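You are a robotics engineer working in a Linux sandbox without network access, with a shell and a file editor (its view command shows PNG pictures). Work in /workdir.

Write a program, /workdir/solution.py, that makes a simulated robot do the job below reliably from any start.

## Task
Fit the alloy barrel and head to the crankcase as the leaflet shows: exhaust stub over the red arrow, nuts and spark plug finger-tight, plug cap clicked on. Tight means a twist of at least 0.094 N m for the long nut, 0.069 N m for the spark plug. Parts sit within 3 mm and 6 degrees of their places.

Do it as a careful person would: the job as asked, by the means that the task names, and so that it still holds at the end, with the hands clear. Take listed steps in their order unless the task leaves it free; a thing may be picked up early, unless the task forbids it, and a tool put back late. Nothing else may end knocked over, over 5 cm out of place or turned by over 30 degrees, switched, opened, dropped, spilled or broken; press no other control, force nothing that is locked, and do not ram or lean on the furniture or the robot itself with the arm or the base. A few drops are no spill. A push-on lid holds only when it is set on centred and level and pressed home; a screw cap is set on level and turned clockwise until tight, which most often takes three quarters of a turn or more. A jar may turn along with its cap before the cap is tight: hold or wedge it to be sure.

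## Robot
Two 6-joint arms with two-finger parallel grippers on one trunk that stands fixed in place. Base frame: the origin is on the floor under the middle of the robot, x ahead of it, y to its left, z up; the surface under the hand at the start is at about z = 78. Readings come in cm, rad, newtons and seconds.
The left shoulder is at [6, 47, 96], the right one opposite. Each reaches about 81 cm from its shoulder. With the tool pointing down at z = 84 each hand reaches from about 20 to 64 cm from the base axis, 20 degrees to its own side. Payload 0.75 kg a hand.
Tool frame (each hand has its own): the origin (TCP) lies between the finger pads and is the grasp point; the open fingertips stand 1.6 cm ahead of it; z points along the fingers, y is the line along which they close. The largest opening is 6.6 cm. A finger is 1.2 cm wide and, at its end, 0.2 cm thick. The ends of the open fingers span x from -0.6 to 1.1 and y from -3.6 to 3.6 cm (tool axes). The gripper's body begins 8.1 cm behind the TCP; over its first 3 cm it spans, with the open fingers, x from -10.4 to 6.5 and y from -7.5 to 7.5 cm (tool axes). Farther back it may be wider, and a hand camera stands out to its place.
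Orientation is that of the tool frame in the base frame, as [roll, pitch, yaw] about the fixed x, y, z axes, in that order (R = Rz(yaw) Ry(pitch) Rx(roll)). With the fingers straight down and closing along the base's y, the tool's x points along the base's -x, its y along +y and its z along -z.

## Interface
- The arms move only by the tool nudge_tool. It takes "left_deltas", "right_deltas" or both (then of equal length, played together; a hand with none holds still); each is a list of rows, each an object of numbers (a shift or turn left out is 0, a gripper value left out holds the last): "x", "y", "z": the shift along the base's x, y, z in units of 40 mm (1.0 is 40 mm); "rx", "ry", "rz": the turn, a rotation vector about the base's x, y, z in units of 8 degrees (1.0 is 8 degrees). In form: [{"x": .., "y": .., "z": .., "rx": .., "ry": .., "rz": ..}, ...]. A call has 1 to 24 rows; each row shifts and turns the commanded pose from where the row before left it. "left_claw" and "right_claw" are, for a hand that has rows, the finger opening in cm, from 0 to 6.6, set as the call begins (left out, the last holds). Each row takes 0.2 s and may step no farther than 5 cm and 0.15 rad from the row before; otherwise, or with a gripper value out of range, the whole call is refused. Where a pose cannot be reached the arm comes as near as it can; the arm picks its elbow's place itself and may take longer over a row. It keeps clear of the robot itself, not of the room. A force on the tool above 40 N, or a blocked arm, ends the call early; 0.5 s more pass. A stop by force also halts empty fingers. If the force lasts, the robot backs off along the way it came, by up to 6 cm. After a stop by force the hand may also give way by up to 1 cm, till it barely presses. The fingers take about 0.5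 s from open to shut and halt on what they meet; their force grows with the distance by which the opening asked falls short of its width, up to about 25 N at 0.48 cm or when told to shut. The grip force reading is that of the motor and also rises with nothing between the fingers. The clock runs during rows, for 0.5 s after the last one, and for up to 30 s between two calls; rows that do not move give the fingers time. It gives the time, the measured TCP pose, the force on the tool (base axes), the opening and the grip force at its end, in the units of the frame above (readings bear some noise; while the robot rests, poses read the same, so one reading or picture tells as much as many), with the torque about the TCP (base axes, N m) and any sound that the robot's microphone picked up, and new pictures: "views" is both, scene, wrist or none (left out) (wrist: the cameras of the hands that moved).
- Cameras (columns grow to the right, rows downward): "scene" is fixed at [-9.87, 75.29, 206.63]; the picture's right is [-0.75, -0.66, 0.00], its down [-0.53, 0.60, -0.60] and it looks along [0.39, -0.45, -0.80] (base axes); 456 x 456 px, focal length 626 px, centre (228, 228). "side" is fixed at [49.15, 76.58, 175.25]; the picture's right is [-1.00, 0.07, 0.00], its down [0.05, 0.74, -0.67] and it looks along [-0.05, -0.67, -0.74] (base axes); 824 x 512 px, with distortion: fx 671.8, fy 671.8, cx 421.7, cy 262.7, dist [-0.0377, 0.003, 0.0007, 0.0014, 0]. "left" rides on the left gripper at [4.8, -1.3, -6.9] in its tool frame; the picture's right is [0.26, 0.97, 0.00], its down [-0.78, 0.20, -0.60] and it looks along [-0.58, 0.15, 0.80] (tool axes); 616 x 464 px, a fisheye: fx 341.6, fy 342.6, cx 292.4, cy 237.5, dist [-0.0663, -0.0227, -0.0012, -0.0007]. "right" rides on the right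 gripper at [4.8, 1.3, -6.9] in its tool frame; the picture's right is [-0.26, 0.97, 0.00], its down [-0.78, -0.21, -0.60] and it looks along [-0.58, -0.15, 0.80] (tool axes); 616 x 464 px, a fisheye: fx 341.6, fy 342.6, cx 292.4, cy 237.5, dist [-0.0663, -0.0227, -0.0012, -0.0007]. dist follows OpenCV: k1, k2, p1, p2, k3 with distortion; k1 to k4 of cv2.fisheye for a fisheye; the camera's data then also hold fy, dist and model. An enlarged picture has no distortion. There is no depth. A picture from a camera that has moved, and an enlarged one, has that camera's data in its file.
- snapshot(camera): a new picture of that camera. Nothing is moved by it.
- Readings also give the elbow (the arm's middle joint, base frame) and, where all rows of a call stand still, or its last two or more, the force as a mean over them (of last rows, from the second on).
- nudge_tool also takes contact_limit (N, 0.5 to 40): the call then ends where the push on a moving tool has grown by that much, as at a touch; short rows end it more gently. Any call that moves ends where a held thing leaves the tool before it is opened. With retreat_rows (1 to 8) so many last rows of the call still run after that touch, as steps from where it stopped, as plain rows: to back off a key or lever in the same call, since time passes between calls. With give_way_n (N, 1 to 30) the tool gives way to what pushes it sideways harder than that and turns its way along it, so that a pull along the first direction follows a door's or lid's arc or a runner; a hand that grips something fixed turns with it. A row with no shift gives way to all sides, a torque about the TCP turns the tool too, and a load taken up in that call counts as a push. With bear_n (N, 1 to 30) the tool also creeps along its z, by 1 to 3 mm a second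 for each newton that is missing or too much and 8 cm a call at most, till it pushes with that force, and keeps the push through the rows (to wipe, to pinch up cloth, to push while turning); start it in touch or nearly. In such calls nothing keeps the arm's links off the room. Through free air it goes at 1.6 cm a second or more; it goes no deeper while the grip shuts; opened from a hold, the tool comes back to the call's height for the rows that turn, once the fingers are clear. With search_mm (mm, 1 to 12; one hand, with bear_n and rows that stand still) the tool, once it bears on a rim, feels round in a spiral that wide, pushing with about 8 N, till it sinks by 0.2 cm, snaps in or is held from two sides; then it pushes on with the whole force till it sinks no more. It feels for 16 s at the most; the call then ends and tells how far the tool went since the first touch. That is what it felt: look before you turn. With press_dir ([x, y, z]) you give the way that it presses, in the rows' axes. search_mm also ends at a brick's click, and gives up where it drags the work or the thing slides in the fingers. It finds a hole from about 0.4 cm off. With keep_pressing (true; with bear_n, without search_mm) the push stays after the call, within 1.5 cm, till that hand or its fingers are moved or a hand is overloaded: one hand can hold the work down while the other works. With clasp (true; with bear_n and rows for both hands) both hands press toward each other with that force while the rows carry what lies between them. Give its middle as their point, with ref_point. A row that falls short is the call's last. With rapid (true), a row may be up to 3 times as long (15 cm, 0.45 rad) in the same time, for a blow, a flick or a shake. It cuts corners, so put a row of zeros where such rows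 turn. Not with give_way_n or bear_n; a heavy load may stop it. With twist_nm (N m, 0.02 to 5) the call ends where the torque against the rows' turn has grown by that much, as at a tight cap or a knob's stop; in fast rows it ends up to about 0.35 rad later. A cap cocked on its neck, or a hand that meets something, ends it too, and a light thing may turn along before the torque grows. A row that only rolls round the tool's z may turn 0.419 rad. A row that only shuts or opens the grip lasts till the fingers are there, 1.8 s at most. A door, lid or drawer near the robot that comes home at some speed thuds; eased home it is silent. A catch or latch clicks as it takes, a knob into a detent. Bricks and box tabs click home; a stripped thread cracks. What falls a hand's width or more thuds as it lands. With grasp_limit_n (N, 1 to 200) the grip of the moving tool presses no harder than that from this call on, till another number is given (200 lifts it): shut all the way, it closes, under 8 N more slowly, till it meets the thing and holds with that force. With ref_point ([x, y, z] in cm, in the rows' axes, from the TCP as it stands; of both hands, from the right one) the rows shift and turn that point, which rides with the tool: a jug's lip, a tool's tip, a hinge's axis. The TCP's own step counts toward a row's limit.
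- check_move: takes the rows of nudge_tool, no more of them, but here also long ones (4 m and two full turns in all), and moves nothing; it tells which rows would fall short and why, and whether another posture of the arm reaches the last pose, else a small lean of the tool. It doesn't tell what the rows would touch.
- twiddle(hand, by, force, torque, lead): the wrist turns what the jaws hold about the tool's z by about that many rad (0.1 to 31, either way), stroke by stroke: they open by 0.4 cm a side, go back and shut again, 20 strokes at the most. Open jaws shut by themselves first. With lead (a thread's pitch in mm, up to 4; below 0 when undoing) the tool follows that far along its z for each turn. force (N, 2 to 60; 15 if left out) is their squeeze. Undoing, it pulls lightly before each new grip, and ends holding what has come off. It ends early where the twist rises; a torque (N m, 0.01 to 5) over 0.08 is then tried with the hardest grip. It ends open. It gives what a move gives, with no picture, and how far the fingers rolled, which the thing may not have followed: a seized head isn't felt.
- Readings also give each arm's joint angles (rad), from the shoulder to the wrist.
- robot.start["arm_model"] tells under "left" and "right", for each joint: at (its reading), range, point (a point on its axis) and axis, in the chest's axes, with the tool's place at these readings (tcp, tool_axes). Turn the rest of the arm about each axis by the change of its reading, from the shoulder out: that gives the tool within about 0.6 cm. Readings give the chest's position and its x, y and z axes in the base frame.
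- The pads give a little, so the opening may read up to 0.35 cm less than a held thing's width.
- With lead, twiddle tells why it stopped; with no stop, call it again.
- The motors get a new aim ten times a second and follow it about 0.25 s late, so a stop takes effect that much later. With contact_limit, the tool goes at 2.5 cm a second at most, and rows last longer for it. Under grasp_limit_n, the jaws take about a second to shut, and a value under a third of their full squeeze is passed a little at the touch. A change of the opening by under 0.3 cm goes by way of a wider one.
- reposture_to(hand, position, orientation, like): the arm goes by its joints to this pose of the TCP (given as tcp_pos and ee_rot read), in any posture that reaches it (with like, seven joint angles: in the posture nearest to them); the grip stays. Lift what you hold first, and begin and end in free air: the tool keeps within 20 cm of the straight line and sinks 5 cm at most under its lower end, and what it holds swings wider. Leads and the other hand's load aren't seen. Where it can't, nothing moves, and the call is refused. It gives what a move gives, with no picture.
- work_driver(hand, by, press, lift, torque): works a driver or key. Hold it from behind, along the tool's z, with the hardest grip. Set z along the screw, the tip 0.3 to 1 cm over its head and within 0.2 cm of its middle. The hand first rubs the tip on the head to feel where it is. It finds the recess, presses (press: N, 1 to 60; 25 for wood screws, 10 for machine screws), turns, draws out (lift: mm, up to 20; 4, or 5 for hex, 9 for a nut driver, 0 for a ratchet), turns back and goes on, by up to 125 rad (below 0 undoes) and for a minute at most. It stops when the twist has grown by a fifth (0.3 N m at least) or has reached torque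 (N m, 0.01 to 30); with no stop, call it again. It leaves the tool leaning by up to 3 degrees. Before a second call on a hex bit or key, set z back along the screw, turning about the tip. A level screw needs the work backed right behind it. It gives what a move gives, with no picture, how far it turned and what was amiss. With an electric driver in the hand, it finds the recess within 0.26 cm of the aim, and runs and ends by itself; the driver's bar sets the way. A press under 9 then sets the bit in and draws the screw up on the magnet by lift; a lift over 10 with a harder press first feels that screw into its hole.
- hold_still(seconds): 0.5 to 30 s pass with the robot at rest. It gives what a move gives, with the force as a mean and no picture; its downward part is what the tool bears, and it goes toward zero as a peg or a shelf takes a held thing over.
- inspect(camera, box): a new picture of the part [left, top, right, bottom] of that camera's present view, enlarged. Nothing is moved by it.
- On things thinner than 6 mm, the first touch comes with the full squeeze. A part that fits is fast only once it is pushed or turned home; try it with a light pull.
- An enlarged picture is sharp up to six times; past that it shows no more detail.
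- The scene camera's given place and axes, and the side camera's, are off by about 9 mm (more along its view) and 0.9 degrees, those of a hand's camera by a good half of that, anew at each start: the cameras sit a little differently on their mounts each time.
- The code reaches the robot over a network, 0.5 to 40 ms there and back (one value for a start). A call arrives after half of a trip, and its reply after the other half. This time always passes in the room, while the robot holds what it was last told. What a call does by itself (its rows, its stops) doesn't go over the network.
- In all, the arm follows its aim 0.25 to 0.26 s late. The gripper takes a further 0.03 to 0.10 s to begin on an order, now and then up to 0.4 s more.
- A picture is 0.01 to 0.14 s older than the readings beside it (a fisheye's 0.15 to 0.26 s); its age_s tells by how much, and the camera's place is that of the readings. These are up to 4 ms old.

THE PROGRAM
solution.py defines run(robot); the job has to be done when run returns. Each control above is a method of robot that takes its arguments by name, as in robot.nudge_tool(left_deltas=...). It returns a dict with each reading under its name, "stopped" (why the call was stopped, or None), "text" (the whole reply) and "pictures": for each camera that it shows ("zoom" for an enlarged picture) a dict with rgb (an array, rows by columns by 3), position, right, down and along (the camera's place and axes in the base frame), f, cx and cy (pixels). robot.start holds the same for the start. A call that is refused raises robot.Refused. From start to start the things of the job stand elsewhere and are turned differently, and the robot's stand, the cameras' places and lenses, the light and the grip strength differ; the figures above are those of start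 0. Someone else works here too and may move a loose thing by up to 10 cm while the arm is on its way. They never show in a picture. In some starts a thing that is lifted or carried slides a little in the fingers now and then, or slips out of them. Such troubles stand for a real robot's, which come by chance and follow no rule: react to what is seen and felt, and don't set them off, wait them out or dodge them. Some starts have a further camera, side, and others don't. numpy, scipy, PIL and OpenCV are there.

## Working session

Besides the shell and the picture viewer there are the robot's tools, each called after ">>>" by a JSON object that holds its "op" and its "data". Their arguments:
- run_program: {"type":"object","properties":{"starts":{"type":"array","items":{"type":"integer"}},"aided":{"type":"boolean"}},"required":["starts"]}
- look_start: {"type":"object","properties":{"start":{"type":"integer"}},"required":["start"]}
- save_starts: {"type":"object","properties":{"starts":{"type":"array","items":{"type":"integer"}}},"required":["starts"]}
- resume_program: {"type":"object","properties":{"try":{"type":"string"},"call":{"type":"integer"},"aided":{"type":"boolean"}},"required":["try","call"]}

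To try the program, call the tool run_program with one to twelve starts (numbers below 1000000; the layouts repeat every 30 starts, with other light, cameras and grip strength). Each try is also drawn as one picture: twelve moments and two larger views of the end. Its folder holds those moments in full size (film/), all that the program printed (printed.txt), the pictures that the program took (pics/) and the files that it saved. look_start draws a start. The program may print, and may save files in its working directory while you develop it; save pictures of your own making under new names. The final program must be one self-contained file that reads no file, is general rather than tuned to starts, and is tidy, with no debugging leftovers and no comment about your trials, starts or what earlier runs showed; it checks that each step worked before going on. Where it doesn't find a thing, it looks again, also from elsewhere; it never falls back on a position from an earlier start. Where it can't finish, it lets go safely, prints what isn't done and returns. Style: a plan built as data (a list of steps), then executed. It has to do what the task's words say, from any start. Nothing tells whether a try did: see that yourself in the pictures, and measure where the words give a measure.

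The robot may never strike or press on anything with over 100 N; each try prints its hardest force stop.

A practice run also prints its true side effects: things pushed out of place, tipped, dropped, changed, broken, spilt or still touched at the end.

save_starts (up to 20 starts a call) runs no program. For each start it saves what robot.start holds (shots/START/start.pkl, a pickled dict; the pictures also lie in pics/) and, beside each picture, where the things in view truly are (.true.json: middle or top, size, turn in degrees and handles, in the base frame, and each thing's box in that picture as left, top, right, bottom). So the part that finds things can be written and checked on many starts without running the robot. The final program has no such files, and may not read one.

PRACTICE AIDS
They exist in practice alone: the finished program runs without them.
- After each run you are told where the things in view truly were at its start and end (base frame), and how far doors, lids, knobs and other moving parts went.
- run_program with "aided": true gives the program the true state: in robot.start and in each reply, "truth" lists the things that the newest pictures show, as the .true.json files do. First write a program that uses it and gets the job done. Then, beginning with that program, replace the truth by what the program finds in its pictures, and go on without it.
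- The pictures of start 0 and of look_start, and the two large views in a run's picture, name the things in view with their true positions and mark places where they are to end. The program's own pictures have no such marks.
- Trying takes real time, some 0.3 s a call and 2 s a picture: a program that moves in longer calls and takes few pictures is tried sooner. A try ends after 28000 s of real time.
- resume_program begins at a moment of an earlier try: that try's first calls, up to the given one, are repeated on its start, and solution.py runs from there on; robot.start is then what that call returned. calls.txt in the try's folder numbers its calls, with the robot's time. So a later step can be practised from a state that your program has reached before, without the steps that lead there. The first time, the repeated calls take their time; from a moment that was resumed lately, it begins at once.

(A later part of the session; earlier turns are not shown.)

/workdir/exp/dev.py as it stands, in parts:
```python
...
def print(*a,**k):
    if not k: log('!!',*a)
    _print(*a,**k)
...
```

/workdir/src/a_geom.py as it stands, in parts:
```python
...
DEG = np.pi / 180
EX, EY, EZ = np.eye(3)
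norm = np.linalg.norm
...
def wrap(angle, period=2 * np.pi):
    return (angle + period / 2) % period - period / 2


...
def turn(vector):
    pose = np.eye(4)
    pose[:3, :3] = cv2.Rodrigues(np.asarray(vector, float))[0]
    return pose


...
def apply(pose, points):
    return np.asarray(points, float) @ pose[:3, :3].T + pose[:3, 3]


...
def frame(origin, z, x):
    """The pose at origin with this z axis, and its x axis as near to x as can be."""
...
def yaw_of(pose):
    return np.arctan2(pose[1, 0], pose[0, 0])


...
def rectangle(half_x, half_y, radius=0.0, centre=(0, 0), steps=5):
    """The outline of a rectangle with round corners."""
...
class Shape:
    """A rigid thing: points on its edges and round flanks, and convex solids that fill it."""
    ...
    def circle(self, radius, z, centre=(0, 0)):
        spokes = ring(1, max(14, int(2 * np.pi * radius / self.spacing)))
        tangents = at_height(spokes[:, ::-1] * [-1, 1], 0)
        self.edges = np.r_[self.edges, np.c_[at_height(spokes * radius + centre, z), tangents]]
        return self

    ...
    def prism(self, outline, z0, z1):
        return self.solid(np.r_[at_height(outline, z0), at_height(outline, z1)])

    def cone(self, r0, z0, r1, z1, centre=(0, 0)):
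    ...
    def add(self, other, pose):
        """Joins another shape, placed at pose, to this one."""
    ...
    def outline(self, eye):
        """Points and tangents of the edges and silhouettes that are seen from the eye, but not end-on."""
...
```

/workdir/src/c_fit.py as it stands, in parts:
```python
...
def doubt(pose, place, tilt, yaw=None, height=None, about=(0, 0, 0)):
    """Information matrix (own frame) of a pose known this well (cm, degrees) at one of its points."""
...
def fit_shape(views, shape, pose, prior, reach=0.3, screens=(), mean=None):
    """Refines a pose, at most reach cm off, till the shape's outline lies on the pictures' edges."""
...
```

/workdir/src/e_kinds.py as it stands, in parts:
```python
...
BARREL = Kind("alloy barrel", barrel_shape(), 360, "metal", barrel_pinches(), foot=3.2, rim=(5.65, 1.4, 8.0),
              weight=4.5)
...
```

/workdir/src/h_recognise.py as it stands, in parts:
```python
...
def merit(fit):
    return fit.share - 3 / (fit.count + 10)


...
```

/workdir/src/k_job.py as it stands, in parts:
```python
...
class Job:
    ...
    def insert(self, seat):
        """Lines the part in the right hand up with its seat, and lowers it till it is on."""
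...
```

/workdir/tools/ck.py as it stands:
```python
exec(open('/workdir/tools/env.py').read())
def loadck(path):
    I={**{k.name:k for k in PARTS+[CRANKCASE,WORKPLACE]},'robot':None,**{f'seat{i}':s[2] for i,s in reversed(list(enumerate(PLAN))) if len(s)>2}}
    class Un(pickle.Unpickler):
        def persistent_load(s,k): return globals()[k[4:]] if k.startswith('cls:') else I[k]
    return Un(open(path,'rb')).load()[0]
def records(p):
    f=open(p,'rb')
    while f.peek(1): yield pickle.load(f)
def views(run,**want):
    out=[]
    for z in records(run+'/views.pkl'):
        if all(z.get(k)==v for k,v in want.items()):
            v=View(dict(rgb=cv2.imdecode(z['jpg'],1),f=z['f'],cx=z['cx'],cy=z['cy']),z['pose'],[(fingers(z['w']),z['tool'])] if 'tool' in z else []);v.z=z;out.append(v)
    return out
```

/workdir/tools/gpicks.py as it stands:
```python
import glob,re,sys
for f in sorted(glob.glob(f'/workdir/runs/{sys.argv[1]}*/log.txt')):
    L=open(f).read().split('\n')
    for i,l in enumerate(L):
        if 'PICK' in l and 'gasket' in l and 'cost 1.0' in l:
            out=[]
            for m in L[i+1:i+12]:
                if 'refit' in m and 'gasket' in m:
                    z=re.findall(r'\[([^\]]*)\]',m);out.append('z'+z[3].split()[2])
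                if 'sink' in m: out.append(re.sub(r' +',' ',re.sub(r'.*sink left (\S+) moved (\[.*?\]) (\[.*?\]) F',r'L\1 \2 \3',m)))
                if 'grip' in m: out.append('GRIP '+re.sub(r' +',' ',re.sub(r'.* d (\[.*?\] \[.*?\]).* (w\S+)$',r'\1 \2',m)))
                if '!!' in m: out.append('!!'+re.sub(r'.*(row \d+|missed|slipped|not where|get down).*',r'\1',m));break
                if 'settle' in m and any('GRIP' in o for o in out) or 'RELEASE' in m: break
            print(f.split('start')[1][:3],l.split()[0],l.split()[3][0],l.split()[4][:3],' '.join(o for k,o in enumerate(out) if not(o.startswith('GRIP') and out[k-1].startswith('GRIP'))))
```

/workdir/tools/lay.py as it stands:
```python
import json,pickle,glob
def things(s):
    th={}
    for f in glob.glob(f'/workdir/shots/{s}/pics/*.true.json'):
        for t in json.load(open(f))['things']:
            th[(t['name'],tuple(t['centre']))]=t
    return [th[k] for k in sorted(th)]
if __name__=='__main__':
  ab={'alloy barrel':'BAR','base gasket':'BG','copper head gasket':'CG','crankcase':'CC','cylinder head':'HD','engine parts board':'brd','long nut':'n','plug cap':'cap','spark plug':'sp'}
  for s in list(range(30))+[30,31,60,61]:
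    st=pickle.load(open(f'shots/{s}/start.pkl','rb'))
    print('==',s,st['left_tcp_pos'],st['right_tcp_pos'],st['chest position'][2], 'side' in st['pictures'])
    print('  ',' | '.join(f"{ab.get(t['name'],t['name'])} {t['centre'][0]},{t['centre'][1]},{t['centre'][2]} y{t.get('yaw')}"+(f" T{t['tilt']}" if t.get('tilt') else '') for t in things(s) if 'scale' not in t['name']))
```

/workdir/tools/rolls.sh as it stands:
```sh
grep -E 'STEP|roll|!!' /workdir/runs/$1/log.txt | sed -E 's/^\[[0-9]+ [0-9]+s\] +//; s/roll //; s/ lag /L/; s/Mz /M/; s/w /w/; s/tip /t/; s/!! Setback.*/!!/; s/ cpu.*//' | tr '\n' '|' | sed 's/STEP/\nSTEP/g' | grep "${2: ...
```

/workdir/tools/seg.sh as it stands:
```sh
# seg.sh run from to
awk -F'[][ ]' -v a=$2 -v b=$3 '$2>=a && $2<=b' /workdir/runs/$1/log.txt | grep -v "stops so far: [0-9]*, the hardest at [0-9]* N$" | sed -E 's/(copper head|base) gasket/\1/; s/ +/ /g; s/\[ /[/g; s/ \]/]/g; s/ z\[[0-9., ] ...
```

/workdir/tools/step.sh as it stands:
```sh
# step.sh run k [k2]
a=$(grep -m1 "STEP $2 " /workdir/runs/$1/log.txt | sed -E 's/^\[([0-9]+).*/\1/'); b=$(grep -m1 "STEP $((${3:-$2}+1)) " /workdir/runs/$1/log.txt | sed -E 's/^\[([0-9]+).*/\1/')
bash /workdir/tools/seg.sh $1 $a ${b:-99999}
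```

```bash
cd /workdir && for r in runs/041_* runs/037_*; do echo "$r $(grep -c 'out of reach' $r/log.txt) $(grep -c '!!' $r/log.txt)"; done | tr '\n' ';'; echo; grep -h 'out of reach' runs/041_*/log.txt runs/037_*/log.txt | cut -c1-260 | head -30
```

```text
runs/041_start393 1 5;runs/041_start400 3 7;runs/041_start403 0 9;runs/041_start404 1 2;runs/041_start405 0 1;runs/041_start407 0 0;runs/041_start409 0 4;runs/041_start411 0 5;runs/041_start412 0 2;runs/041_start414 0 6;runs/041_start416 3 7;runs/041_start418 0 8;runs/037_start361 0 3;runs/037_start362 0 2;runs/037_start365 0 5;runs/037_start367 1 1;runs/037_start369 176 6;runs/037_start372 1 6;runs/037_start378 0 5;runs/037_start380 0 5;runs/037_start385 0 7;runs/037_start387 0 8;
[497 681s]   nudge_tool {} right hand out of reach, approached as far as the arm can: row 20 (row 20: joint 5 at its end (1 is at the shoulder); short by 0.7 cm and 0.035 rad)
[716 984s]   nudge_tool {} right hand out of reach, approached as far as the arm can: row 18 (row 18: the arm is stretched; short by 0.4 cm and 0.052 rad)|stops so far: 1
[717 986s]   nudge_tool {} right hand out of reach, approached as far as the arm can: row 9 (row 9: the arm is stretched; short by 0.8 cm and 0.052 rad)|stops so far: 1
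[722 991s]   nudge_tool {} right hand out of reach, approached as far as the arm can: row 7 (row 7: the arm is stretched; short by 1.1 cm and 0.017 rad)|stops so far: 1
[693 910s]   nudge_tool {} left hand out of reach, approached as far as the arm can: row 24 (row 24: joint 2 at its end (1 is at the shoulder); short by 0.4 cm and 0.035 rad)
[77 141s]   nudge_tool {} right hand out of reach, approached as far as the arm can: row 21 (row 21: the arm is stretched; short by 0.3 cm and 0.052 rad)
[98 180s]   nudge_tool {} right hand out of reach, approached as far as the arm can: row 24 (row 24: joint 5 at its end (1 is at the shoulder); short by 0.6 cm and 0.035 rad)
[717 951s]   nudge_tool {'right_claw': 2.4} right hand out of reach, approached as far as the arm can: row 1 (row 1: the arm can't take that pose from this posture; short by 0.0 cm and 0.052 rad)
[409 569s]   nudge_tool {} right hand out of reach, approached as far as the arm can: row 18 (row 18: joint 5 at its end (1 is at the shoulder); short by 1.8 cm and 0.122 rad)
[977 1317s]   nudge_tool {'twist_nm': 0.1, 'rapid': True} right hand out of reach, approached as far as the arm can: row 7 (row 7: joint 6 at its end (1 is at the shoulder); short by 0.1 cm and 0.157 rad)
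[978 1317s]   nudge_tool {'twist_nm': 0.1, 'rapid': True} right hand out of reach, approached as far as the arm can: row 1 (row 1: joint 6 at its end (1 is at the shoulder); short by 0.2 cm and 0.314 rad)
[979 1318s]   nudge_tool {'twist_nm': 0.1, 'rapid': True} right hand out of reach, approached as far as the arm can: row 1 (row 1: joint 6 at its end (1 is at the shoulder); short by 0.2 cm and 0.314 rad)
[980 1319s]   nudge_tool {'twist_nm': 0.1, 'rapid': True} right hand out of reach, approached as far as the arm can: row 1 (row 1: joint 6 at its end (1 is at the shoulder); short by 0.2 cm and 0.314 rad)
[981 1320s]   nudge_tool {'twist_nm': 0.1, 'rapid': True} right hand out of reach, approached as far as the arm can: row 1 (row 1: joint 6 at its end (1 is at the shoulder); short by 0.2 cm and 0.314 rad)
[982 1320s]   nudge_tool {'twist_nm': 0.1, 'rapid': True} right hand out of reach, approached as far as the arm can: row 1 (row 1: joint 6 at its end (1 is at the shoulder); short by 0.2 cm and 0.314 rad)
[983 1321s]   nudge_tool {'twist_nm': 0.1, 'rapid': True} right hand out of reach, approached as far as the arm can: row 1 (row 1: joint 6 at its end (1 is at the shoulder); short by 0.2 cm and 0.314 rad)
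[984 1322s]   nudge_tool {'twist_nm': 0.1, 'rapid': True} right hand out of reach, approached as far as the arm can: row 1 (row 1: joint 6 at its end (1 is at the shoulder); short by 0.2 cm and 0.314 rad)
[985 1323s]   nudge_tool {'twist_nm': 0.1, 'rapid': True} right hand out of reach, approached as far as the arm can: row 1 (row 1: joint 6 at its end (1 is at the shoulder); short by 0.2 cm and 0.314 rad)
[986 1323s]   nudge_tool {'twist_nm': 0.1, 'rapid': True} right hand out of reach, approached as far as the arm can: row 1 (row 1: joint 6 at its end (1 is at the shoulder); short by 0.2 cm and 0.314 rad)
[987 1324s]   nudge_tool {'twist_nm': 0.1, 'rapid': True} right hand out of reach, approached as far as the arm can: row 1 (row 1: joint 6 at its end (1 is at the shoulder); short by 0.2 cm and 0.314 rad)
[988 1325s]   nudge_tool {'twist_nm': 0.1, 'rapid': True} right hand out of reach, approached as far as the arm can: row 1 (row 1: joint 6 at its end (1 is at the shoulder); short by 0.2 cm and 0.314 rad)
[989 1326s]   nudge_tool {'twist_nm': 0.1, 'rapid': True} right hand out of reach, approached as far as the arm can: row 1 (row 1: joint 6 at its end (1 is at the shoulder); short by 0.2 cm and 0.314 rad)
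[990 1326s]   nudge_tool {'twist_nm': 0.1, 'rapid': True} right hand out of reach, approached as far as the arm can: row 1 (row 1: joint 6 at its end (1 is at the shoulder); short by 0.2 cm and 0.314 rad)
[991 1327s]   nudge_tool {'twist_nm': 0.1, 'rapid': True} right hand out of reach, approached as far as the arm can: row 1 (row 1: joint 6 at its end (1 is at the shoulder); short by 0.2 cm and 0.314 rad)
[992 1328s]   nudge_tool {'twist_nm': 0.1, 'rapid': True} right hand out of reach, approached as far as the arm can: row 1 (row 1: joint 6 at its end (1 is at the shoulder); short by 0.2 cm and 0.314 rad)
[993 1329s]   nudge_tool {'twist_nm': 0.1, 'rapid': True} right hand out of reach, approached as far as the arm can: row 1 (row 1: joint 6 at its end (1 is at the shoulder); short by 0.2 cm and 0.314 rad)
[994 1329s]   nudge_tool {'twist_nm': 0.1, 'rapid': True} right hand out of reach, approached as far as the arm can: row 1 (row 1: joint 6 at its end (1 is at the shoulder); short by 0.2 cm and 0.314 rad)
[995 1330s]   nudge_tool {'twist_nm': 0.1, 'rapid': True} right hand out of reach, approached as far as the arm can: row 1 (row 1: joint 6 at its end (1 is at the shoulder); short by 0.2 cm and 0.314 rad)
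[996 1331s]   nudge_tool {'twist_nm': 0.1, 'rapid': True} right hand out of reach, approached as far as the arm can: row 1 (row 1: joint 6 at its end (1 is at the shoulder); short by 0.2 cm and 0.314 rad)
[997 1332s]   nudge_tool {'twist_nm': 0.1, 'rapid': True} right hand out of reach, approached as far as the arm can: row 1 (row 1: joint 6 at its end (1 is at the shoulder); short by 0.2 cm and 0.314 rad)
```

```bash
cd /workdir && bash tools/rolls.sh 041_start407 | cut -c1-700; echo; bash tools/rolls.sh 041_start400 | cut -c1-900 | tail -5
```

```text
STEP 11 tighten a long nut|-1.13>-1.05 L18 M0.01 w2.4 t21.15|-1.05>0.06 L24 M-0.03 w1.37 t21.19|0.06>0.11 L30 M0.03 w1.37 t21.19|
STEP 12 tighten a long nut|-1.05>0.45 L21 M0.0 w1.38 t21.1|0.45>1.04 L20 M0.09 w1.21 t21.11|
STEP 13 tighten a long nut|-1.04>0.56 L15 M-0.06 w1.36 t21.19|-1.04>-0.98 L16 M-0.02 w1.23 t21.23|
STEP 14 tighten a long nut|-1.15>-1.05 L16 M0.02 w2.42 t21.3|-1.05>-0.08 L17 M0.01 w1.4 t21.26|-0.08>0.53 L20 M0.0 w1.19 t21.26|-1.04>-0.99 L13 M-0.07 w1.38 t21.01|
STEP 15 tighten a long nut|-1.12>-1.05 L20 M0.01 w2.37 t21.25|-1.05>-0.28 L24 M0.0 w1.23 t21.27|-0.28>-0.25 L26 M0.0 w1.23 t21.28|
STEP 16 tighten a long nut|-1.05>-0.77 L23 M0.18 w1.22 t21.18|-0.77>-0.67 L24 M0.1 w1.22 t21.2|
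STEP 17 tighten a long nut|-1.04>-0.71 L4 M-0.04 w1.22 t21.37|-0.71>-0.68 L13 M-0.09 w1.22 t21.38|
STEP 18 tighten a long nut|-1.16>-1.05 L26 M-0.01 w2.42 t21.12|-1.05>-0.34 L25 M0.07 w1.22 t21.07|-0.34>-0.27 L26 M-0.03 w1.22 t21.07|
STEP 20 tighten the spark plug|-1.08>-1.06 L25 M0.05 w2.66 t20.42|-1.05>-0.46 L26 M0.11 w1.49 t20.48|-0.46>-0.43 L26 M0.17 w1.5 t20.49|

STEP 11 tighten a long nut|-1.11>-1.05 L0 M0.01 w2.43 t21.04|-1.05>0.83 L19 M-0.02 w1.2 t21.5|-1.05>-0.98 L20 M0.13 w1.31 t21.39|
STEP 12 tighten a long nut|-1.04>1.06 L2 M0.04 w1.42 t21.04|-1.05>1.05 L16 M0.09 w1.39 t21.48|-1.06>1.05 L7 M-0.01 w1.27 t21.43|-1.05>-0.92 L7 M-0.13 w1.2 t21.36|-0.92>-0.87 L13 M0.02 w1.2 t21.36|
STEP 13 tighten a long nut|-1.05>0.84 L20 M-0.03 w1.23 t21.44|-1.04>-1.00 L20 M0.11 w1.29 t21.37|
STEP 14 tighten a long nut|-1.14>-1.05 L5 M0.02 w2.43 t21.21|-1.05>1.06 L6 M0.05 w1.39 t21.11|-1.06>0.40 L11 M-0.12 w1.25 t21.3|0.40>0.45 L18 M-0.06 w1.25 t21.3|
STEP 15 tighten a long nut|-1.10>-1.06 L35 M0.01 w2.44 t21.19|-1.05>1.03 L62 M0.29 w1.27 t21.28|-1.06>1.05 L55 M0.22 w1.28 t21.14|-1.06>1.04 L62 M0.26 w1.27 t21.16|-1.05>1.03 L69 M0.31 w1.27 t21.22|-1.06>1.03 L70 M0.28 w1.27 t21.19|!!|-1.10>-1.05 L32 M-0.01 w2.33 t21.25|-1.06>1.04 L63 M0.31 w1.28 t21.3|-1.05>1.03 L68 M0.29 w1.25 t21.21|-1.05>1.05 L62 M0.27 w1.22 t21.68|-1.06>1.03 L72 M0.24 w1.25 t21.23|-1.06>1.04 L56 M0.29 w1.27 t21.29|!!|-1.10>-1.06 L36 M0.0 w2.44 t21.11|-1.06>1.04 L65 M0.24 w1.24 t21.35|-1.06>1.03 L65 M0.27 w1.25 t21.27|-1.06>1.04 L57 M0.27 w1.25 t21.4|-1.04>1.04 L58 M0.26 w1.2 t21.43|-1.06>1.04 L63 M0.25 w1.22 t21.23|!!|-1.12>-1.05 L30 M0.01 w2.46 t21.09|-1.04>1.04 L57 M0.22 w1.25 t21.47|-1.05>1.03 L56 M0.21 w1.22 t21.14|-1.04>1.04 L57 M0.18 w1.22 t21.27|-1.04>1.04 L50 M0.17 w1.21 t21.36|-1.05>1.04 L50 M0.17 w1.23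 t21.18|!!|-1.11>-1.06 L31 M-0.01 w2.44 t21.23|-1.06>-0
```

```bash
cd /workdir && for s in 393 400 403 404 405 407 409 412 414 416 418; do echo "== $s"; bash tools/step.sh 041_start$s 6 | grep -E "crankcase|!!|sink|INSERT" | head -9 | sed -E 's/\| true.*//; s/^\[[0-9]+ [0-9]+s\] //' | cut -c1-75 | tr '\n' '|'; echo; done
```

```text
== 393
sink left -0.39 moved [-0.2 0.07 -1.98] [0.3 0.3 0.] F [-4.8 -0.3 1.2]|INSERT cylinder head|refit r crankcase m0.92 n137 d [0.01 -0.05 0.05] [0.1 -0.1 -0.1] [43.39 -19|refit r crankcase m0.94 n61 d [-0. -0.01 -0.] [0. -0. -0.] [43.39 -20. 89.2|sink left -0.08 moved [-0.08 -0.04 -1.44] [0.2 -0.1 -0.3] F [2.8 2.8 -3.9]|sink left 0.01 moved [-0. 0.03 -1.21] [0.1 -0.1 0.2] F [2.7 3.3 -1.3]|
== 400
sink left -0.11 moved [-0.05 0.06 -1.67] [0.1 0.2 0.1] F [-2.1 1.6 1.]|INSERT cylinder head|refit r crankcase m0.93 n53 d [-0.04 -0.04 0.02] [0.1 -0.2 0.] [46.34 -27.3|refit r crankcase m0.91 n23 BAD d [0. -0.01 0.] [-0. 0. 0.] [46.35 -27.33 8|sink left -0.17 moved [0.02 0.05 -1.31] [0.2 -0. 0.] F [3.3 1. 0.1]|sink left 0.03 moved [-0.01 -0.05 -1.1] [0.1 -0.1 -0.2] F [3.4 1.6 1.8]|
== 403
sink left -0.04 moved [0.03 0.03 -1.27] [0. -0.1 -0.1] F [0.7 -0.5 2.7]|INSERT cylinder head|refit r crankcase m-0.30 n0 BAD d [0. 0. 0.] [0. 0. 0.] [42.06 -19.2 89.11]|!! Setback in 'fit the head': the engine is not where it was|refit r crankcase m-0.30 n0 BAD d [0. 0. 0.] [0. 0. 0.] [42.06 -19.2 89.11]|refit r crankcase m-0.30 n0 BAD d [0. 0. 0.] [0. 0. 0.] [42.06 -19.2 89.11]|refit r crankcase m-0.30 n0 BAD d [0. 0. 0.] [0. 0. 0.] [42.06 -19.2 89.11]|refit r crankcase m-0.30 n0 BAD d [0. 0. 0.] [0. 0. 0.] [42.06 -19.2 89.11]|!! Setback in 'fit the head': the engine is not to be seen|
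== 404
sink left 0.01 moved [0.1 0.01 -1.42] [-0.1 -0.3 0.1] F [0.3 0.9 1.8]|INSERT cylinder head|refit r crankcase m0.91 n132 d [0.01 -0.01 0.06] [-0. -0.1 -0.] [45.43 -24.|refit r crankcase m0.96 n58 d [-0.01 -0. -0.] [-0. -0. -0.] [45.43 -24.38 8|sink left 0.03 moved [-0.02 -0.01 -1.32] [-0. 0. 0.] F [8.2 3.9 0.3]|sink left -0.07 moved [-0.04 -0.02 -1.4] [0.1 -0.1 0.1] F [1.7 0.9 -4.8]|
== 405
sink left -0.07 moved [0.07 -0.06 -1.44] [-0. -0. 0.] F [1.4 -0.7 2.9]|INSERT cylinder head|refit r crankcase m0.62 n85 d [-0.01 -0.02 0.03] [0. -0.1 -0.1] [48.82 -32.|refit r crankcase m0.96 n61 d [-0.01 -0.01 -0.] [-0. 0. -0.] [48.81 -32.08 |sink left -0.1 moved [-0.06 -0.01 -1.51] [-0.1 -0.1 0.1] F [9.8 3.6 -1.2]|sink left -0.0 moved [0.01 0.02 -1.2] [0.2 -0.3 0.1] F [2.9 0.9 0.]|
== 407
sink left 0.01 moved [-0.03 0.02 -1.51] [0. -0.2 -0.1] F [1.7 0.2 2.1]|INSERT cylinder head|refit r crankcase m0.90 n181 d [0.02 -0.03 0.01] [-0.1 0.1 -0.] [44.88 -21.|refit r crankcase m0.96 n67 d [-0. -0. -0.] [-0. 0. -0.] [44.88 -21.74 89.2|sink left -0.03 moved [-0.02 0.01 -1.44] [-0. 0. -0.] F [7. 4.5 -2.2]|sink left 0.01 moved [-0.11 0.04 -1.26] [0.1 0.2 0.1] F [8.9 6.5 -0.6]|
== 409
sink left 0.01 moved [-0.02 0.01 -1.48] [-0. -0.1 0.] F [0.7 -0.3 1.7]|INSERT cylinder head|refit r crankcase m0.78 n171 d [-0.02 -0.05 0.05] [0.1 -0. 0.1] [44.44 -22.|refit r crankcase m0.96 n72 d [-0. 0.01 0.01] [-0.1 -0. -0.] [44.43 -22.56 |sink left -0.15 moved [-0.06 0.07 -1.45] [0.1 -0. 0.1] F [0.6 1.9 -0.8]|sink left -0.0 moved [0.04 -0.03 -1.16] [-0.3 -0.1 -0.1] F [-1.9 -0.4 1.5]|
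== 412
sink left -0.01 moved [-0.06 0.01 -1.57] [0. -0. -0.1] F [0.5 1. 2.1]|INSERT cylinder head|refit r crankcase m0.94 n104 d [0. 0.01 0.06] [0. -0. -0.] [44.19 -21.99 89|refit r crankcase m0.96 n71 d [-0. -0. -0.] [0. -0. 0.] [44.19 -21.99 89.21|sink left -0.16 moved [-0.09 -0.01 -1.53] [-0.1 0.2 -0.2] F [9.7 5.2 -2.5]|sink left -0.02 moved [-0.03 0. -1.16] [0.2 -0.3 -0.] F [5.7 4.2 -1.3]|
== 414
!! Setback in 'fit the head': the cylinder head is not where it was|refit r crankcase m0.82 n827 d [-0.03 -0.04 0.06] [0.1 -0.3 -0.1] [46.4 -26|sink left 0.06 moved [0.02 -0.01 -1.72] [0. -0.3 -0.] F [0.7 -1.1 11.6]|INSERT cylinder head|refit r crankcase m-0.30 n0 BAD d [0. 0. 0.] [0. 0. 0.] [46.4 -26.9 89.26] |!! Setback in 'fit the head': the engine is not where it was|refit r crankcase m-0.30 n0 BAD d [0. 0. 0.] [0. 0. 0.] [46.4 -26.9 89.26] |refit r crankcase m-0.30 n0 BAD d [0. 0. 0.] [0. 0. 0.] [46.4 -26.9 89.26] |refit r crankcase m-0.30 n0 BAD d [0. 0. 0.] [0. 0. 0.] [46.4 -26.9 89.26] |
== 416
sink left -0.13 moved [-0.04 -0.05 -1.58] [-0.2 -0.1 0.1] F [1.5 -1. 2.1]|INSERT cylinder head|refit r crankcase m0.96 n70 d [0.02 -0.01 0.05] [0. -0.2 -0.] [45.85 -21.67|refit r crankcase m0.91 n25 BAD d [-0.01 -0.01 0.] [-0. 0. -0.] [45.84 -21.|sink left -0.06 moved [-0. -0.01 -1.19] [0. -0. -0.] F [9.1 5.6 -0.3]|sink left -0.04 moved [-0.01 -0.09 -1.28] [0.1 -0.1 -0.] F [8.2 4.9 0.5]|
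== 418
sink left -0.1 moved [-0.05 -0. -1.42] [0.1 0.2 -0.] F [-1.3 -0.1 2.7]|INSERT cylinder head|refit r crankcase m0.89 n144 d [-0.06 0.01 0.16] [0.5 -0.4 0.1] [48.4 -30.2|refit r crankcase m0.96 n68 d [-0. -0. 0.] [-0. 0. -0.] [48.4 -30.24 89.15]|sink left -0.26 moved [0.04 0.01 -1.51] [0.2 -0.1 0.1] F [12.3 4.5 -1.6]|sink left -0.05 moved [-0.04 -0.01 -1.09] [0. -0.1 0.] F [7.2 3.7 -0.6]|
```

```bash
cd /workdir && sed -n '/^class Shape/,$p' src/a_geom.py && grep -n "^def \|^[A-Z].* = " src/a_geom.py | cut -c1-100 && cat tools/env.py | head -20
```

```text
class Shape:
    """A rigid thing: points on its edges and round flanks, and convex solids that fill it."""

    def __init__(self, spacing):
        self.spacing = spacing
        self.edges = np.zeros((0, 6))     # point, tangent
        self.flanks = np.zeros((0, 8))    # point on the axis, axis, radius, slope
        self.planes = np.zeros((0, 4))    # of all solids; inside is negative
        self.firsts = []                  # each solid's first plane
        self.solids = []                  # each solid's corners

    def _along(self, length):
        count = max(1, int(length / self.spacing + 0.37))
        return (np.arange(count)[:, None] + 0.5) / count

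    def line(self, a, b):
        a, b = np.asarray(a, float), np.asarray(b, float)
        points = a + self._along(norm(b - a)) * (b - a)
        self.edges = np.r_[self.edges, np.c_[points, np.tile(unit(b - a), (len(points), 1))]]
        return self

    def loop(self, outline, z):
        points = at_height(outline, z)
        for a, b in zip(points, np.roll(points, -1, axis=0)):
            self.line(a, b)
        return self

    def circle(self, radius, z, centre=(0, 0)):
        spokes = ring(1, max(14, int(2 * np.pi * radius / self.spacing)))
        tangents = at_height(spokes[:, ::-1] * [-1, 1], 0)
        self.edges = np.r_[self.edges, np.c_[at_height(spokes * radius + centre, z), tangents]]
        return self

    def solid(self, corners):
        planes = np.unique(ConvexHull(corners).equations.round(6), axis=0)
        self.firsts.append(len(self.planes))
        self.planes = np.r_[self.planes, planes]
        self.solids.append(corners)
        return self

    def prism(self, outline, z0, z1):
        return self.solid(np.r_[at_height(outline, z0), at_height(outline, z1)])

    def cone(self, r0, z0, r1, z1, centre=(0, 0)):
        part = self._along(z1 - z0)
        rows = np.tile([*centre, z0, 0, 0, 1, r0, (r1 - r0) / (z1 - z0)], (len(part), 1))
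        rows[:, [2, 6]] += part * [z1 - z0, r1 - r0]
        self.flanks = np.r_[self.flanks, rows]
        sides = 8 if max(r0, r1) < 0.4 else 14
        return self.solid(np.r_[at_height(ring(r0, sides, centre), z0),
                                at_height(ring(r1, sides, centre), z1)])

    def add(self, other, pose):
        """Joins another shape, placed at pose, to this one."""
        r, e, f = pose[:3, :3].T, other.edges, other.flanks
        self.edges = np.r_[self.edges, np.c_[apply(pose, e[:, :3]), e[:, 3:] @ r]]
        self.flanks = np.r_[self.flanks, np.c_[apply(pose, f[:, :3]), f[:, 3:6] @ r, f[:, 6:]]]
        self.firsts += [len(self.planes) + k for k in other.firsts]
        self.planes = np.r_[self.planes, other.planes @ inv(pose)]
        self.solids += [apply(pose, corners) for corners in other.solids]
        return self

    def hides(self, points, eye, grow=-0.015):
        """Which of the points cannot be seen from the eye, all in the shape's own frame."""
        start = (points @ self.planes[:, :3].T + self.planes[:, 3] - grow).astype(np.float32)
        rate = ((eye - points) @ self.planes[:, :3].T).astype(np.float32)
        cross = -start / np.where(rate == 0, np.float32(1e-9), rate)
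        enter = np.maximum.reduceat(np.where(rate < 0, cross, 0), self.firsts, axis=1)
        leave = np.minimum.reduceat(np.where(rate < 0, 1, cross), self.firsts, axis=1)
        return (np.maximum(enter, 0) < np.minimum(leave, 1)).any(axis=1)

    def gap(self, points):
        """About how far each point lies outside the shape; negative inside."""
        outside = points @ self.planes[:, :3].T + self.planes[:, 3]
        return np.maximum.reduceat(outside, self.firsts, axis=1).min(axis=1)

    def outline(self, eye):
        """Points and tangents of the edges and silhouettes that are seen from the eye, but not end-on."""
        centre, axis, radius, slope = np.split(self.flanks, [3, 6, 7], axis=1)
        height = ((eye - centre) * axis).sum(axis=1, keepdims=True)
        radial = eye - centre - height * axis
        cosine = (radius + slope * height) / np.maximum(norm(radial, axis=1, keepdims=True), 1e-9)
        sine = np.sqrt(np.maximum(0, 1 - cosine ** 2))
        rows = [self.edges]
        for side in (1, -1):
            spoke = cosine * unit(radial) + side * sine * np.cross(axis, unit(radial))
            rows.append(np.c_[centre + radius * spoke, axis + slope * spoke][sine[:, 0] > 0.1])
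        rows = np.concatenate(rows)
        rows = rows[norm(np.cross(unit(rows[:, :3] - eye), rows[:, 3:]), axis=1) > 0.2]
        rows = rows[~self.hides(rows[:, :3], eye)]
        return rows[:, :3], rows[:, 3:]
15:DEG = np.pi / 180
16:EX, EY, EZ = np.eye(3)
20:def unit(v):
25:def wrap(angle, period=2 * np.pi):
29:def shift(x, y=None, z=None):
35:def turn(vector):
41:def turn_of(pose):
49:def inv(pose):
56:def apply(pose, points):
60:def pose_of(six):
67:def six_of(pose):
71:def moved(pose, six):
78:def spun(pose, angle, point):
83:def flat(x, y, z, yaw=0.0):
87:def frame(origin, z, x):
96:def blend(a, b, part):
101:def apart(a, b):
106:def yaw_of(pose):
110:def tilt_of(pose):
114:def ring(radius, count=24, centre=(0, 0), start=0.0):
119:def rectangle(half_x, half_y, radius=0.0, centre=(0, 0), steps=5):
129:def at_height(outline, z):
import sys,pickle,glob,json,time
for _f in sorted(glob.glob('/workdir/src/*.py')): exec(compile(open(_f).read(),_f,'exec'))
np.set_printoptions(suppress=True,linewidth=190,precision=2)
def campose(z): return frame(z['position'],z['along'],z['right'])
def draw(view,items,img=None,col=(255,0,255)):
    img=view.rgb.copy() if img is None else img
    for sh,po in items:
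        _,px,n=view.outline(sh,po)
        for p in px: cv2.circle(img,tuple(np.round(p*16).astype(int)),16,col,-1,cv2.LINE_AA,4)
    return img
def save(ims,name='m',cols=3,scale=1):
    ims=[cv2.resize(i,(int(616*scale),int(616*scale)),interpolation=cv2.INTER_AREA) for i in ims]
    cols=min(cols,len(ims))
    while len(ims)%cols: ims.append(0*ims[0])
    cv2.imwrite(f'/workdir/pics/{name}.png',np.vstack([np.hstack(ims[i:i+cols]) for i in range(0,len(ims),cols)])[...,::-1])
def plot(panels,name='p',W=1400,H=150):
    out=[]
    for title,curves in panels:
        im=np.full((H,W,3),255,np.uint8);xs=np.concatenate([c[0] for c in curves]);ys=np.concatenate([c[1] for c in curves])
        x0,x1,y0,y1=xs.min(),xs.max(),ys.min(),ys.max()+1e-9
```

```bash
cd /workdir && export OMP_NUM_THREADS=1 OPENBLAS_NUM_THREADS=1 && cat > exp/q21.py <<'E'
import sys,glob;sys.path.insert(0,'tools')
from ck import *
ST=Shape(0.15).add(Shape(0.15).cone(1.34, 5.0, 1.34, 6.89).circle(1.34, 6.89), frame([0, 0, 4.14], -EY, EX))
BODY=Shape(1).prism(rectangle(4.68,4.68,1.55,steps=3),2.8,8)
good,bad=[],[]
for run in sorted(glob.glob('runs/041_*')+glob.glob('runs/037_*')):
    for v in views(run,kind='alloy barrel'):
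        z=v.z;t=[x for x in z['truth'] if x['name']=='alloy barrel']
        if not t or z.get('held') or float(z['tag'].split()[3 if z['tag'][0]=='?' else 2])<0.65: continue
        P=z['fit'][0]
        if norm(apply(P,BARREL.middle)-t[0]['centre'])>2: continue
        for k in range(4):
            p=P@turn(EZ*k*np.pi/2)
            n=len(v.outline(ST,p,[(BODY,p)])[0])
            if n<30: continue
            f=fit_shape([v],ST,p,doubt(p,0.05,0.5),0.2,[(BODY,p)])
            right=abs(wrap(yaw_of(p)-t[0]['yaw']*DEG))<0.3
            (good if right else bad).append((n,round(merit(f),2)))
for name,l in (('good',good),('bad',bad)):
    l=np.array(l)
    for lo,hi in ((30,45),(45,60),(60,200)):
        m=l[(l[:,0]>=lo)&(l[:,0]<hi),1]
        if len(m): print(name,lo,len(m),np.percentile(m,[0,5,25,50,75,95,100]))
E
python3 exp/q21.py
```

```text
good 30 4 [0.66 0.7  0.85 0.93 0.93 0.94 0.94]
good 45 27 [0.63 0.66 0.84 0.88 0.93 0.95 0.95]
good 60 16 [0.59 0.62 0.76 0.81 0.86 0.91 0.91]
bad 30 19 [-0.3  -0.3  -0.3  -0.25 -0.07  0.14  0.44]
bad 45 165 [-0.3  -0.3  -0.25 -0.13  0.05  0.31  0.56]
bad 60 44 [-0.3  -0.26 -0.15 -0.01  0.07  0.26  0.33]
```

```bash
cd /workdir && export OMP_NUM_THREADS=1 OPENBLAS_NUM_THREADS=1 && python3 tools/gpicks.py 041 | cut -c1-190; cat tools/fake.py | cut -c1-220; cat tools/fakeall.sh
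```

```text
393 [405 r bas z79.23 L0.25 [ 0.19 -0.09 -0.75] [ 0.1 -0.2 -0.1] [2.3 1.7 0.1] !!row 3
393 [429 r bas z79.24 !!not where
393 [460 r bas z79.29 L0.29 [ 0.06 0.04 -0.39] [ 0.2 -0.1 -0.1] [ 2.1 2.1 -0.6] !!missed
393 [483 r bas z79.27 L0.29 [ 0.06 -0. -0.43] [ 0.3 -0.2 0.1] [-3.5 -2.8 -1.1] !!missed
393 [503 r bas z79.28 L0.29 [-0.02 0.19 -0.4 ] [ 0.4 -0.3 -0. ] [ 1.1 0.5 -2.3] GRIP [ 0.08 0.18 -0.09] [-0.2 1.2 -1.8] w2.11
393 [606 r cop z79.22 L0.26 [-0.02 -0.03 -0.45] [ 0. 0.1 -0. ] [-6.7 -6.6 2. ] GRIP [ 0.23 -0.08 0.01] [ 0.2 -0.5 -2.4] w2.29 !!row 22
393 [638 r cop z79.2 L0.27 [ 0.06 0.05 -0.6 ] [ 0.2 -0.2 0.1] [-0.9 -0.3 2.3] GRIP [ 0.12 0.09 -0.02] [ 0.2 -0.3 -2.1] w2.32
400 [459 r cop z78.29 L0.49 [ 0.02 -0.03 -0.44] [-0. -0. -0.2] [-1.5 0.3 8.9]
403 [447 r bas z79.25 L0.21 [ 0.11 0.1 -0.62] [ 0.2 -0.4 -0.1] [2.9 2.4 6.7] GRIP [ 0.3 0.13 -0.01] [-0.1 0. -2.5] w2.14
403 [554 r cop z79.2 L0.2 [ 0.06 0.09 -0.53] [ 0.2 -0.3 0. ] [ 2.4 2.5 10.4] GRIP [-0.19 0.01 -0.06] [-0.1 0. 1.7] w2.29 !!row 7
403 [600 r cop z79.2 L0.23 [-0.01 0.05 -0.55] [ 0.3 -0.1 -0.1] [ 9. 10.5 -2.6] !!missed
403 [622 r cop z79.2 L0.19 [ 0.01 0.06 -0.85] [ 0.4 -0.2 -0. ] [ 0.4 -0.2 -2.6] GRIP [0.01 0.08 0.06] [-0. -0.1 -2.1] w2.35
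404 [351 r bas z79.13 L0.19 [ 0.03 0.04 -0.57] [-0.1 -0. 0.1] [-2.8 -3.2 4.5] GRIP [-0.13 -0.01 0.03] [0.3 0.7 2.1] w2.1
404 [515 r cop z79.14 L0.2 [ 0. -0.04 -0.59] [ 0.1 -0.1 -0. ] [ 2.1 1.6 -2.5] GRIP [ 0.06 -0.06 0.13] [0.1 0.6 1.6] w2.33
407 [462 r cop z79.16 L0.24 [ 0.13 0.2 -0.49] [ 0.2 -0.2 0.1] [-7.1 -9.4 1.5] GRIP [-0.04 -0.09 -0.03] [ 0.8 -0.5 1. ] w2.31
409 [364 r bas z79.19 L0.25 [ 0.09 0.16 -0.44] [ 0. -0.4 -0.2] [-2.6 -4.7 7.4] GRIP [0.18 0.13 0.08] [ 0. 0.1 -2. ] w2.1 !!row 10
409 [502 r cop z79.16 L0.24 [ 0.1 0.08 -0.79] [ 0.4 -0.3 -0. ] [-0.8 -1.3 5.1] !!slipped
409 [526 r cop z79.16 L0.22 [ 0.04 0.03 -0.71] [ 0.2 -0.3 0. ] [-5.7 -6.7 5.1] GRIP [ 0.12 0.04 -0.01] [ 0. -0. -1.7] w2.3
411 [399 r bas z79.26 L0.28 [-0.04 0.06 -0.87] [ 0.1 -0.1 0.2] [-2.6 -3.4 2.5] GRIP [-0.4 -0.02 -0.14] [ 0.5 0.3 -5.4] w2.17
411 [509 r cop z79.2 L1.11 [0.06 0.08 0.02] [ 0.3 -0.1 -0.2] [-0.8 -2.6 7.6] !!get down
411 [531 r cop z79.17 L0.28 [ 0.1 0.07 -0.76] [ 0.1 -0.2 0. ] [-3. -4.5 5.8] !!row 5
411 [554 r cop z79.26 !!not where
411 [568 l cop z79.29 L0.4 [ 0.05 -0.02 -0.66] [-0.2 -0.3 0. ] [-5.4 4.7 3.6] GRIP [-0.19 0.11 -0.16] [-0.5 0.6 1.9] w2.31
411 [596 l cop z79.37 L0.47 [-0. -0.1 -0.39] [-0.3 -0.5 0.3] [ 9.7 -11.3 -2.6] !!missed
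411 [619 r cop z79.19 L0.27 [ 0.06 0.05 -0.7 ] [ 0.3 -0.2 -0. ] [ 3. 3.8 -0.4] !!missed
412 [424 r cop z79.2 L0.23 [-0.06 -0.04 -0.89] [ 0. 0. -0.1] [-3.5 0.3 6.9] GRIP [-0.03 0.1 0.03] [-0.1 -0.3 -1. ] w2.31 !!row 6
412 [447 r cop z79.19 L0.25 [ 0.1 0.06 -0.69] [ 0.2 -0.3 0.3] [-3.4 -0.4 6.7] GRIP [-0.16 -0.26 0.04] [ 0.1 0.1 -1.9] w2.29
416 [428 r bas z79.2 L0.25 [ 0.04 0.01 -0.72] [ 0.5 -0.4 0. ] [8.1 8.7 5.1] GRIP [-0.16 -0.06 -0.09] [-0.1 -0. -4.7] w2.13
416 [534 r cop z79.21 L0.3 [ 0.04 0.18 -0.45] [ 0.3 -0.3 0.2] [11.1 12.4 -2.1] !!missed
416 [559 r cop z79.19 L0.27 [ 0.04 0.05 -0.54] [ 0.2 -0.4 -0.1] [11.4 11.8 0.4] GRIP [ 0.22 0.03 -0.02] [0.9 0.1 2.9] w2.36
exec(open('/workdir/tools/env.py').read())
sys.path.insert(0,'/workdir/tools');from lay import things
from scipy.spatial.transform import Rotation as Rot
class Fake:
    def __init__(s,n):
        s.start=pickle.load(open(f'/workdir/shots/{n}/start.pkl','rb'));s.r={k:v for k,v in s.start.items() if k not in('pictures',)};s.r['stopped']=None;s.n=0;s.t=0
    def nudge_tool(s,**k):
        h='left' if 'left_deltas' in k else 'right';a=s.arms[h];T=a.__dict__.setdefault('T',link_poses(a.q)[-1]);s.n+=1
        for row in k[h+'_deltas']:
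            d=np.array([row[x] for x in ROW_KEYS])*ROW_UNITS;assert norm(d[:3])<5 and norm(d[3:])<.15,d;T=moved(T,d);s.t+=.2
        a.T=T;q=joints_for(T);s.t+=.5
        s.r[h+'_joint angles']=np.insert(q*np.where(np.equal(JOINT_AXES,2),-a.outward,1),2,0);s.r[h+'_tcp_pos']=T[:3,3]+a.shoulder;s.r[h+'_ee_rot']=Rot.from_matrix(T[:3,:3]).as_euler('xyz')
        if h+'_claw' in k: s.r[h+'_gripper_width']=k[h+'_claw'] or s.w
        return dict(s.r)
PLAY[:]=0
def truepose(t,kind,B=None):
    c=np.array(t['centre']);yaw=t['yaw']*DEG;tilt=t.get('tilt') or 0
    if tilt>70: return flat(*c[:2],78 if c[2]<79.4 else 79.2,yaw+np.pi/2)@kind.rests[1]
    P=flat(*c[:2],t['foot_top_z'][0],yaw)
    if kind is BARREL: P=P@shift(0,.65,0)
    if tilt: m=apply(P,kind.middle);m[2]=c[2];P=shift(m)@turn(EY*tilt*DEG)@turn(EZ*yaw)@shift(-kind.middle)
    return P
def make(n,verbose=True):
    robot=Fake(n);job=Job(robot);robot.arms={a.side:a for a in job.scene.arms};sc=job.scene
    for t in things(n):
        if 'board' in t['name']: sc.board.pose=flat(*t['centre'][:2],BOARD_TOP,(t['yaw']+90)*DEG)
        th=next((x for x in [sc.engine]+sc.parts if x.kind.name==t['name'] and x.pose is None),None)
        if th: th.pose=truepose(t,th.kind)
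    for a in sc.arms: a.follow([np.r_[a.q[0],sc.home(a)[1:5],a.q[5]]])
    sc.surveyed=True
    return robot,job
Sight.measure=Sight.measure_grip=lambda *a,**k:True
Sight.relocate=lambda s,arm,th,poses,*a:setattr(th,"pose",flat(*poses[0][:2,3],79.2,yaw_of(poses[0]))) or True
Sight.refit=lambda *a,**k:(None,None)
Arm.heard=lambda s,x:s.held is not None or s.reply is not None
Job.locate=Sight.find_arrow=Sight.sight_mark=lambda *a,**k:None
Job.look_at_seat=lambda s,seat:setattr(s.part_for(seat),'pose',s.base_of(seat).pose@seat.pose)
_roll=Arm.roll
def roll(s,a,*b,**k):
    _roll(s,a*(.1 if a>0 else 1),.1,1);return a>0
Arm.roll=roll
LOG=[]
_pick,_rel=Hands.pick,Hands.release
def pick(s,arm,thing,pinch):
    arm.robot.w=pinch.width;T=thing.pose@pinch.pose;LOG.append(f'{arm.side[0].upper()}:{thing.kind.name.split()[-1][:6]}({thing.middle()[0]:.0f},{thing.middle()[1]:.0f})L{180-tilt_of(T)/DEG:.0f}');_pick(s,arm,thing,pinch
def rel(s,arm):
    th=arm.held;_rel(s,arm);m=th.middle();LOG[-1]+='!' if m[2]>89.5 and th.kind is not CRANKCASE else f'>({m[0]:.0f},{m[1]:.0f})'+('_' if tilt_of(th.pose)>1 else '')
Hands.pick,Hands.release=pick,rel
if __name__=='__main__':
  for n in map(int,sys.argv[1:]):
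    robot,job=make(n);LOG.clear();t0=time.time()
    try:
        for name,f,*a in PLAN[2:]: f(job,*a)
        res='ok'
    except Setback as e:
        res=f'FAIL {name}: {e}'
        if 'free way' in res:
            import traceback;L=[f for f,_ in traceback.walk_tb(e.__traceback__)][-1].f_locals;a=L['arm']
            for q in (a.q,L['goal']): res+=f"\n  {a.tool(q)[:3,3]} q{q} "+str([(t.kind.name,round(c,2)) for t in job.scene.standing() for c in [job.scene.clearance(a,q,load=L['load'],things=[t])] if c<2.5])
    print(n,res,f'cpu {time.time()-t0:.0f} calls {robot.n} t {robot.t:.0f}',' '.join(LOG) if res!='ok' or len(sys.argv)<4 else len(LOG),flush=True)
cd /workdir; export OMP_NUM_THREADS=1 OPENBLAS_NUM_THREADS=1
(python3 tools/fake.py $(seq 0 2 28) > /tmp/f0.txt 2>&1 & python3 tools/fake.py $(seq 1 2 29) > /tmp/f1.txt 2>&1; wait); cat /tmp/f0.txt /tmp/f1.txt | sort -n | sed -E 's/calls [0-9]+ t [0-9]+ //' | cut -c1-700
```

```bash
cd /workdir && export OMP_NUM_THREADS=1 OPENBLAS_NUM_THREADS=1 && cat > exp/q22.py <<'E'
import sys;sys.path.insert(0,'tools')
from lay import things
import numpy as np
rows=[]
for n in range(30):
    T={t['name']:t for t in things(n)}
    b=T['engine parts board']['centre'];r=lambda p:np.hypot(p[0]-6,p[1]+47)
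    g,c=T['base gasket']['centre'],T['copper head gasket']['centre']
    rows.append((b[1],f"{n}: b({b[0]:.0f},{b[1]:.0f}) base r{r(g):.0f} cop r{r(c):.0f}"))
print(' | '.join(s for _,s in sorted(rows)))
E
python3 exp/q22.py
```

```text
24: b(44,-16) base r57 cop r65 | 28: b(49,-16) base r60 cop r69 | 0: b(54,-11) base r67 cop r76 | 10: b(49,-11) base r64 cop r72 | 12: b(49,-11) base r64 cop r72 | 15: b(54,-11) base r67 cop r76 | 22: b(44,-11) base r61 cop r69 | 25: b(54,-11) base r67 cop r76 | 5: b(44,-11) base r61 cop r69 | 11: b(44,-8) base r64 cop r71 | 17: b(44,-6) base r66 cop r73 | 18: b(44,-6) base r66 cop r73 | 29: b(44,-6) base r66 cop r73 | 2: b(44,-6) base r66 cop r73 | 7: b(44,-6) base r66 cop r73 | 14: b(49,-1) base r73 cop r80 | 19: b(49,-1) base r73 cop r80 | 1: b(49,-1) base r73 cop r80 | 20: b(49,-1) base r73 cop r80 | 27: b(54,-1) base r75 cop r83 | 16: b(49,1) base r75 cop r82 | 26: b(49,3) base r75 cop r82 | 6: b(48,3) base r75 cop r82 | 13: b(49,4) base r77 cop r84 | 21: b(49,4) base r77 cop r84 | 23: b(49,4) base r77 cop r84 | 3: b(49,4) base r77 cop r84 | 4: b(49,4) base r77 cop r84 | 8: b(49,4) base r77 cop r84 | 9: b(49,4) base r77 cop r84
```

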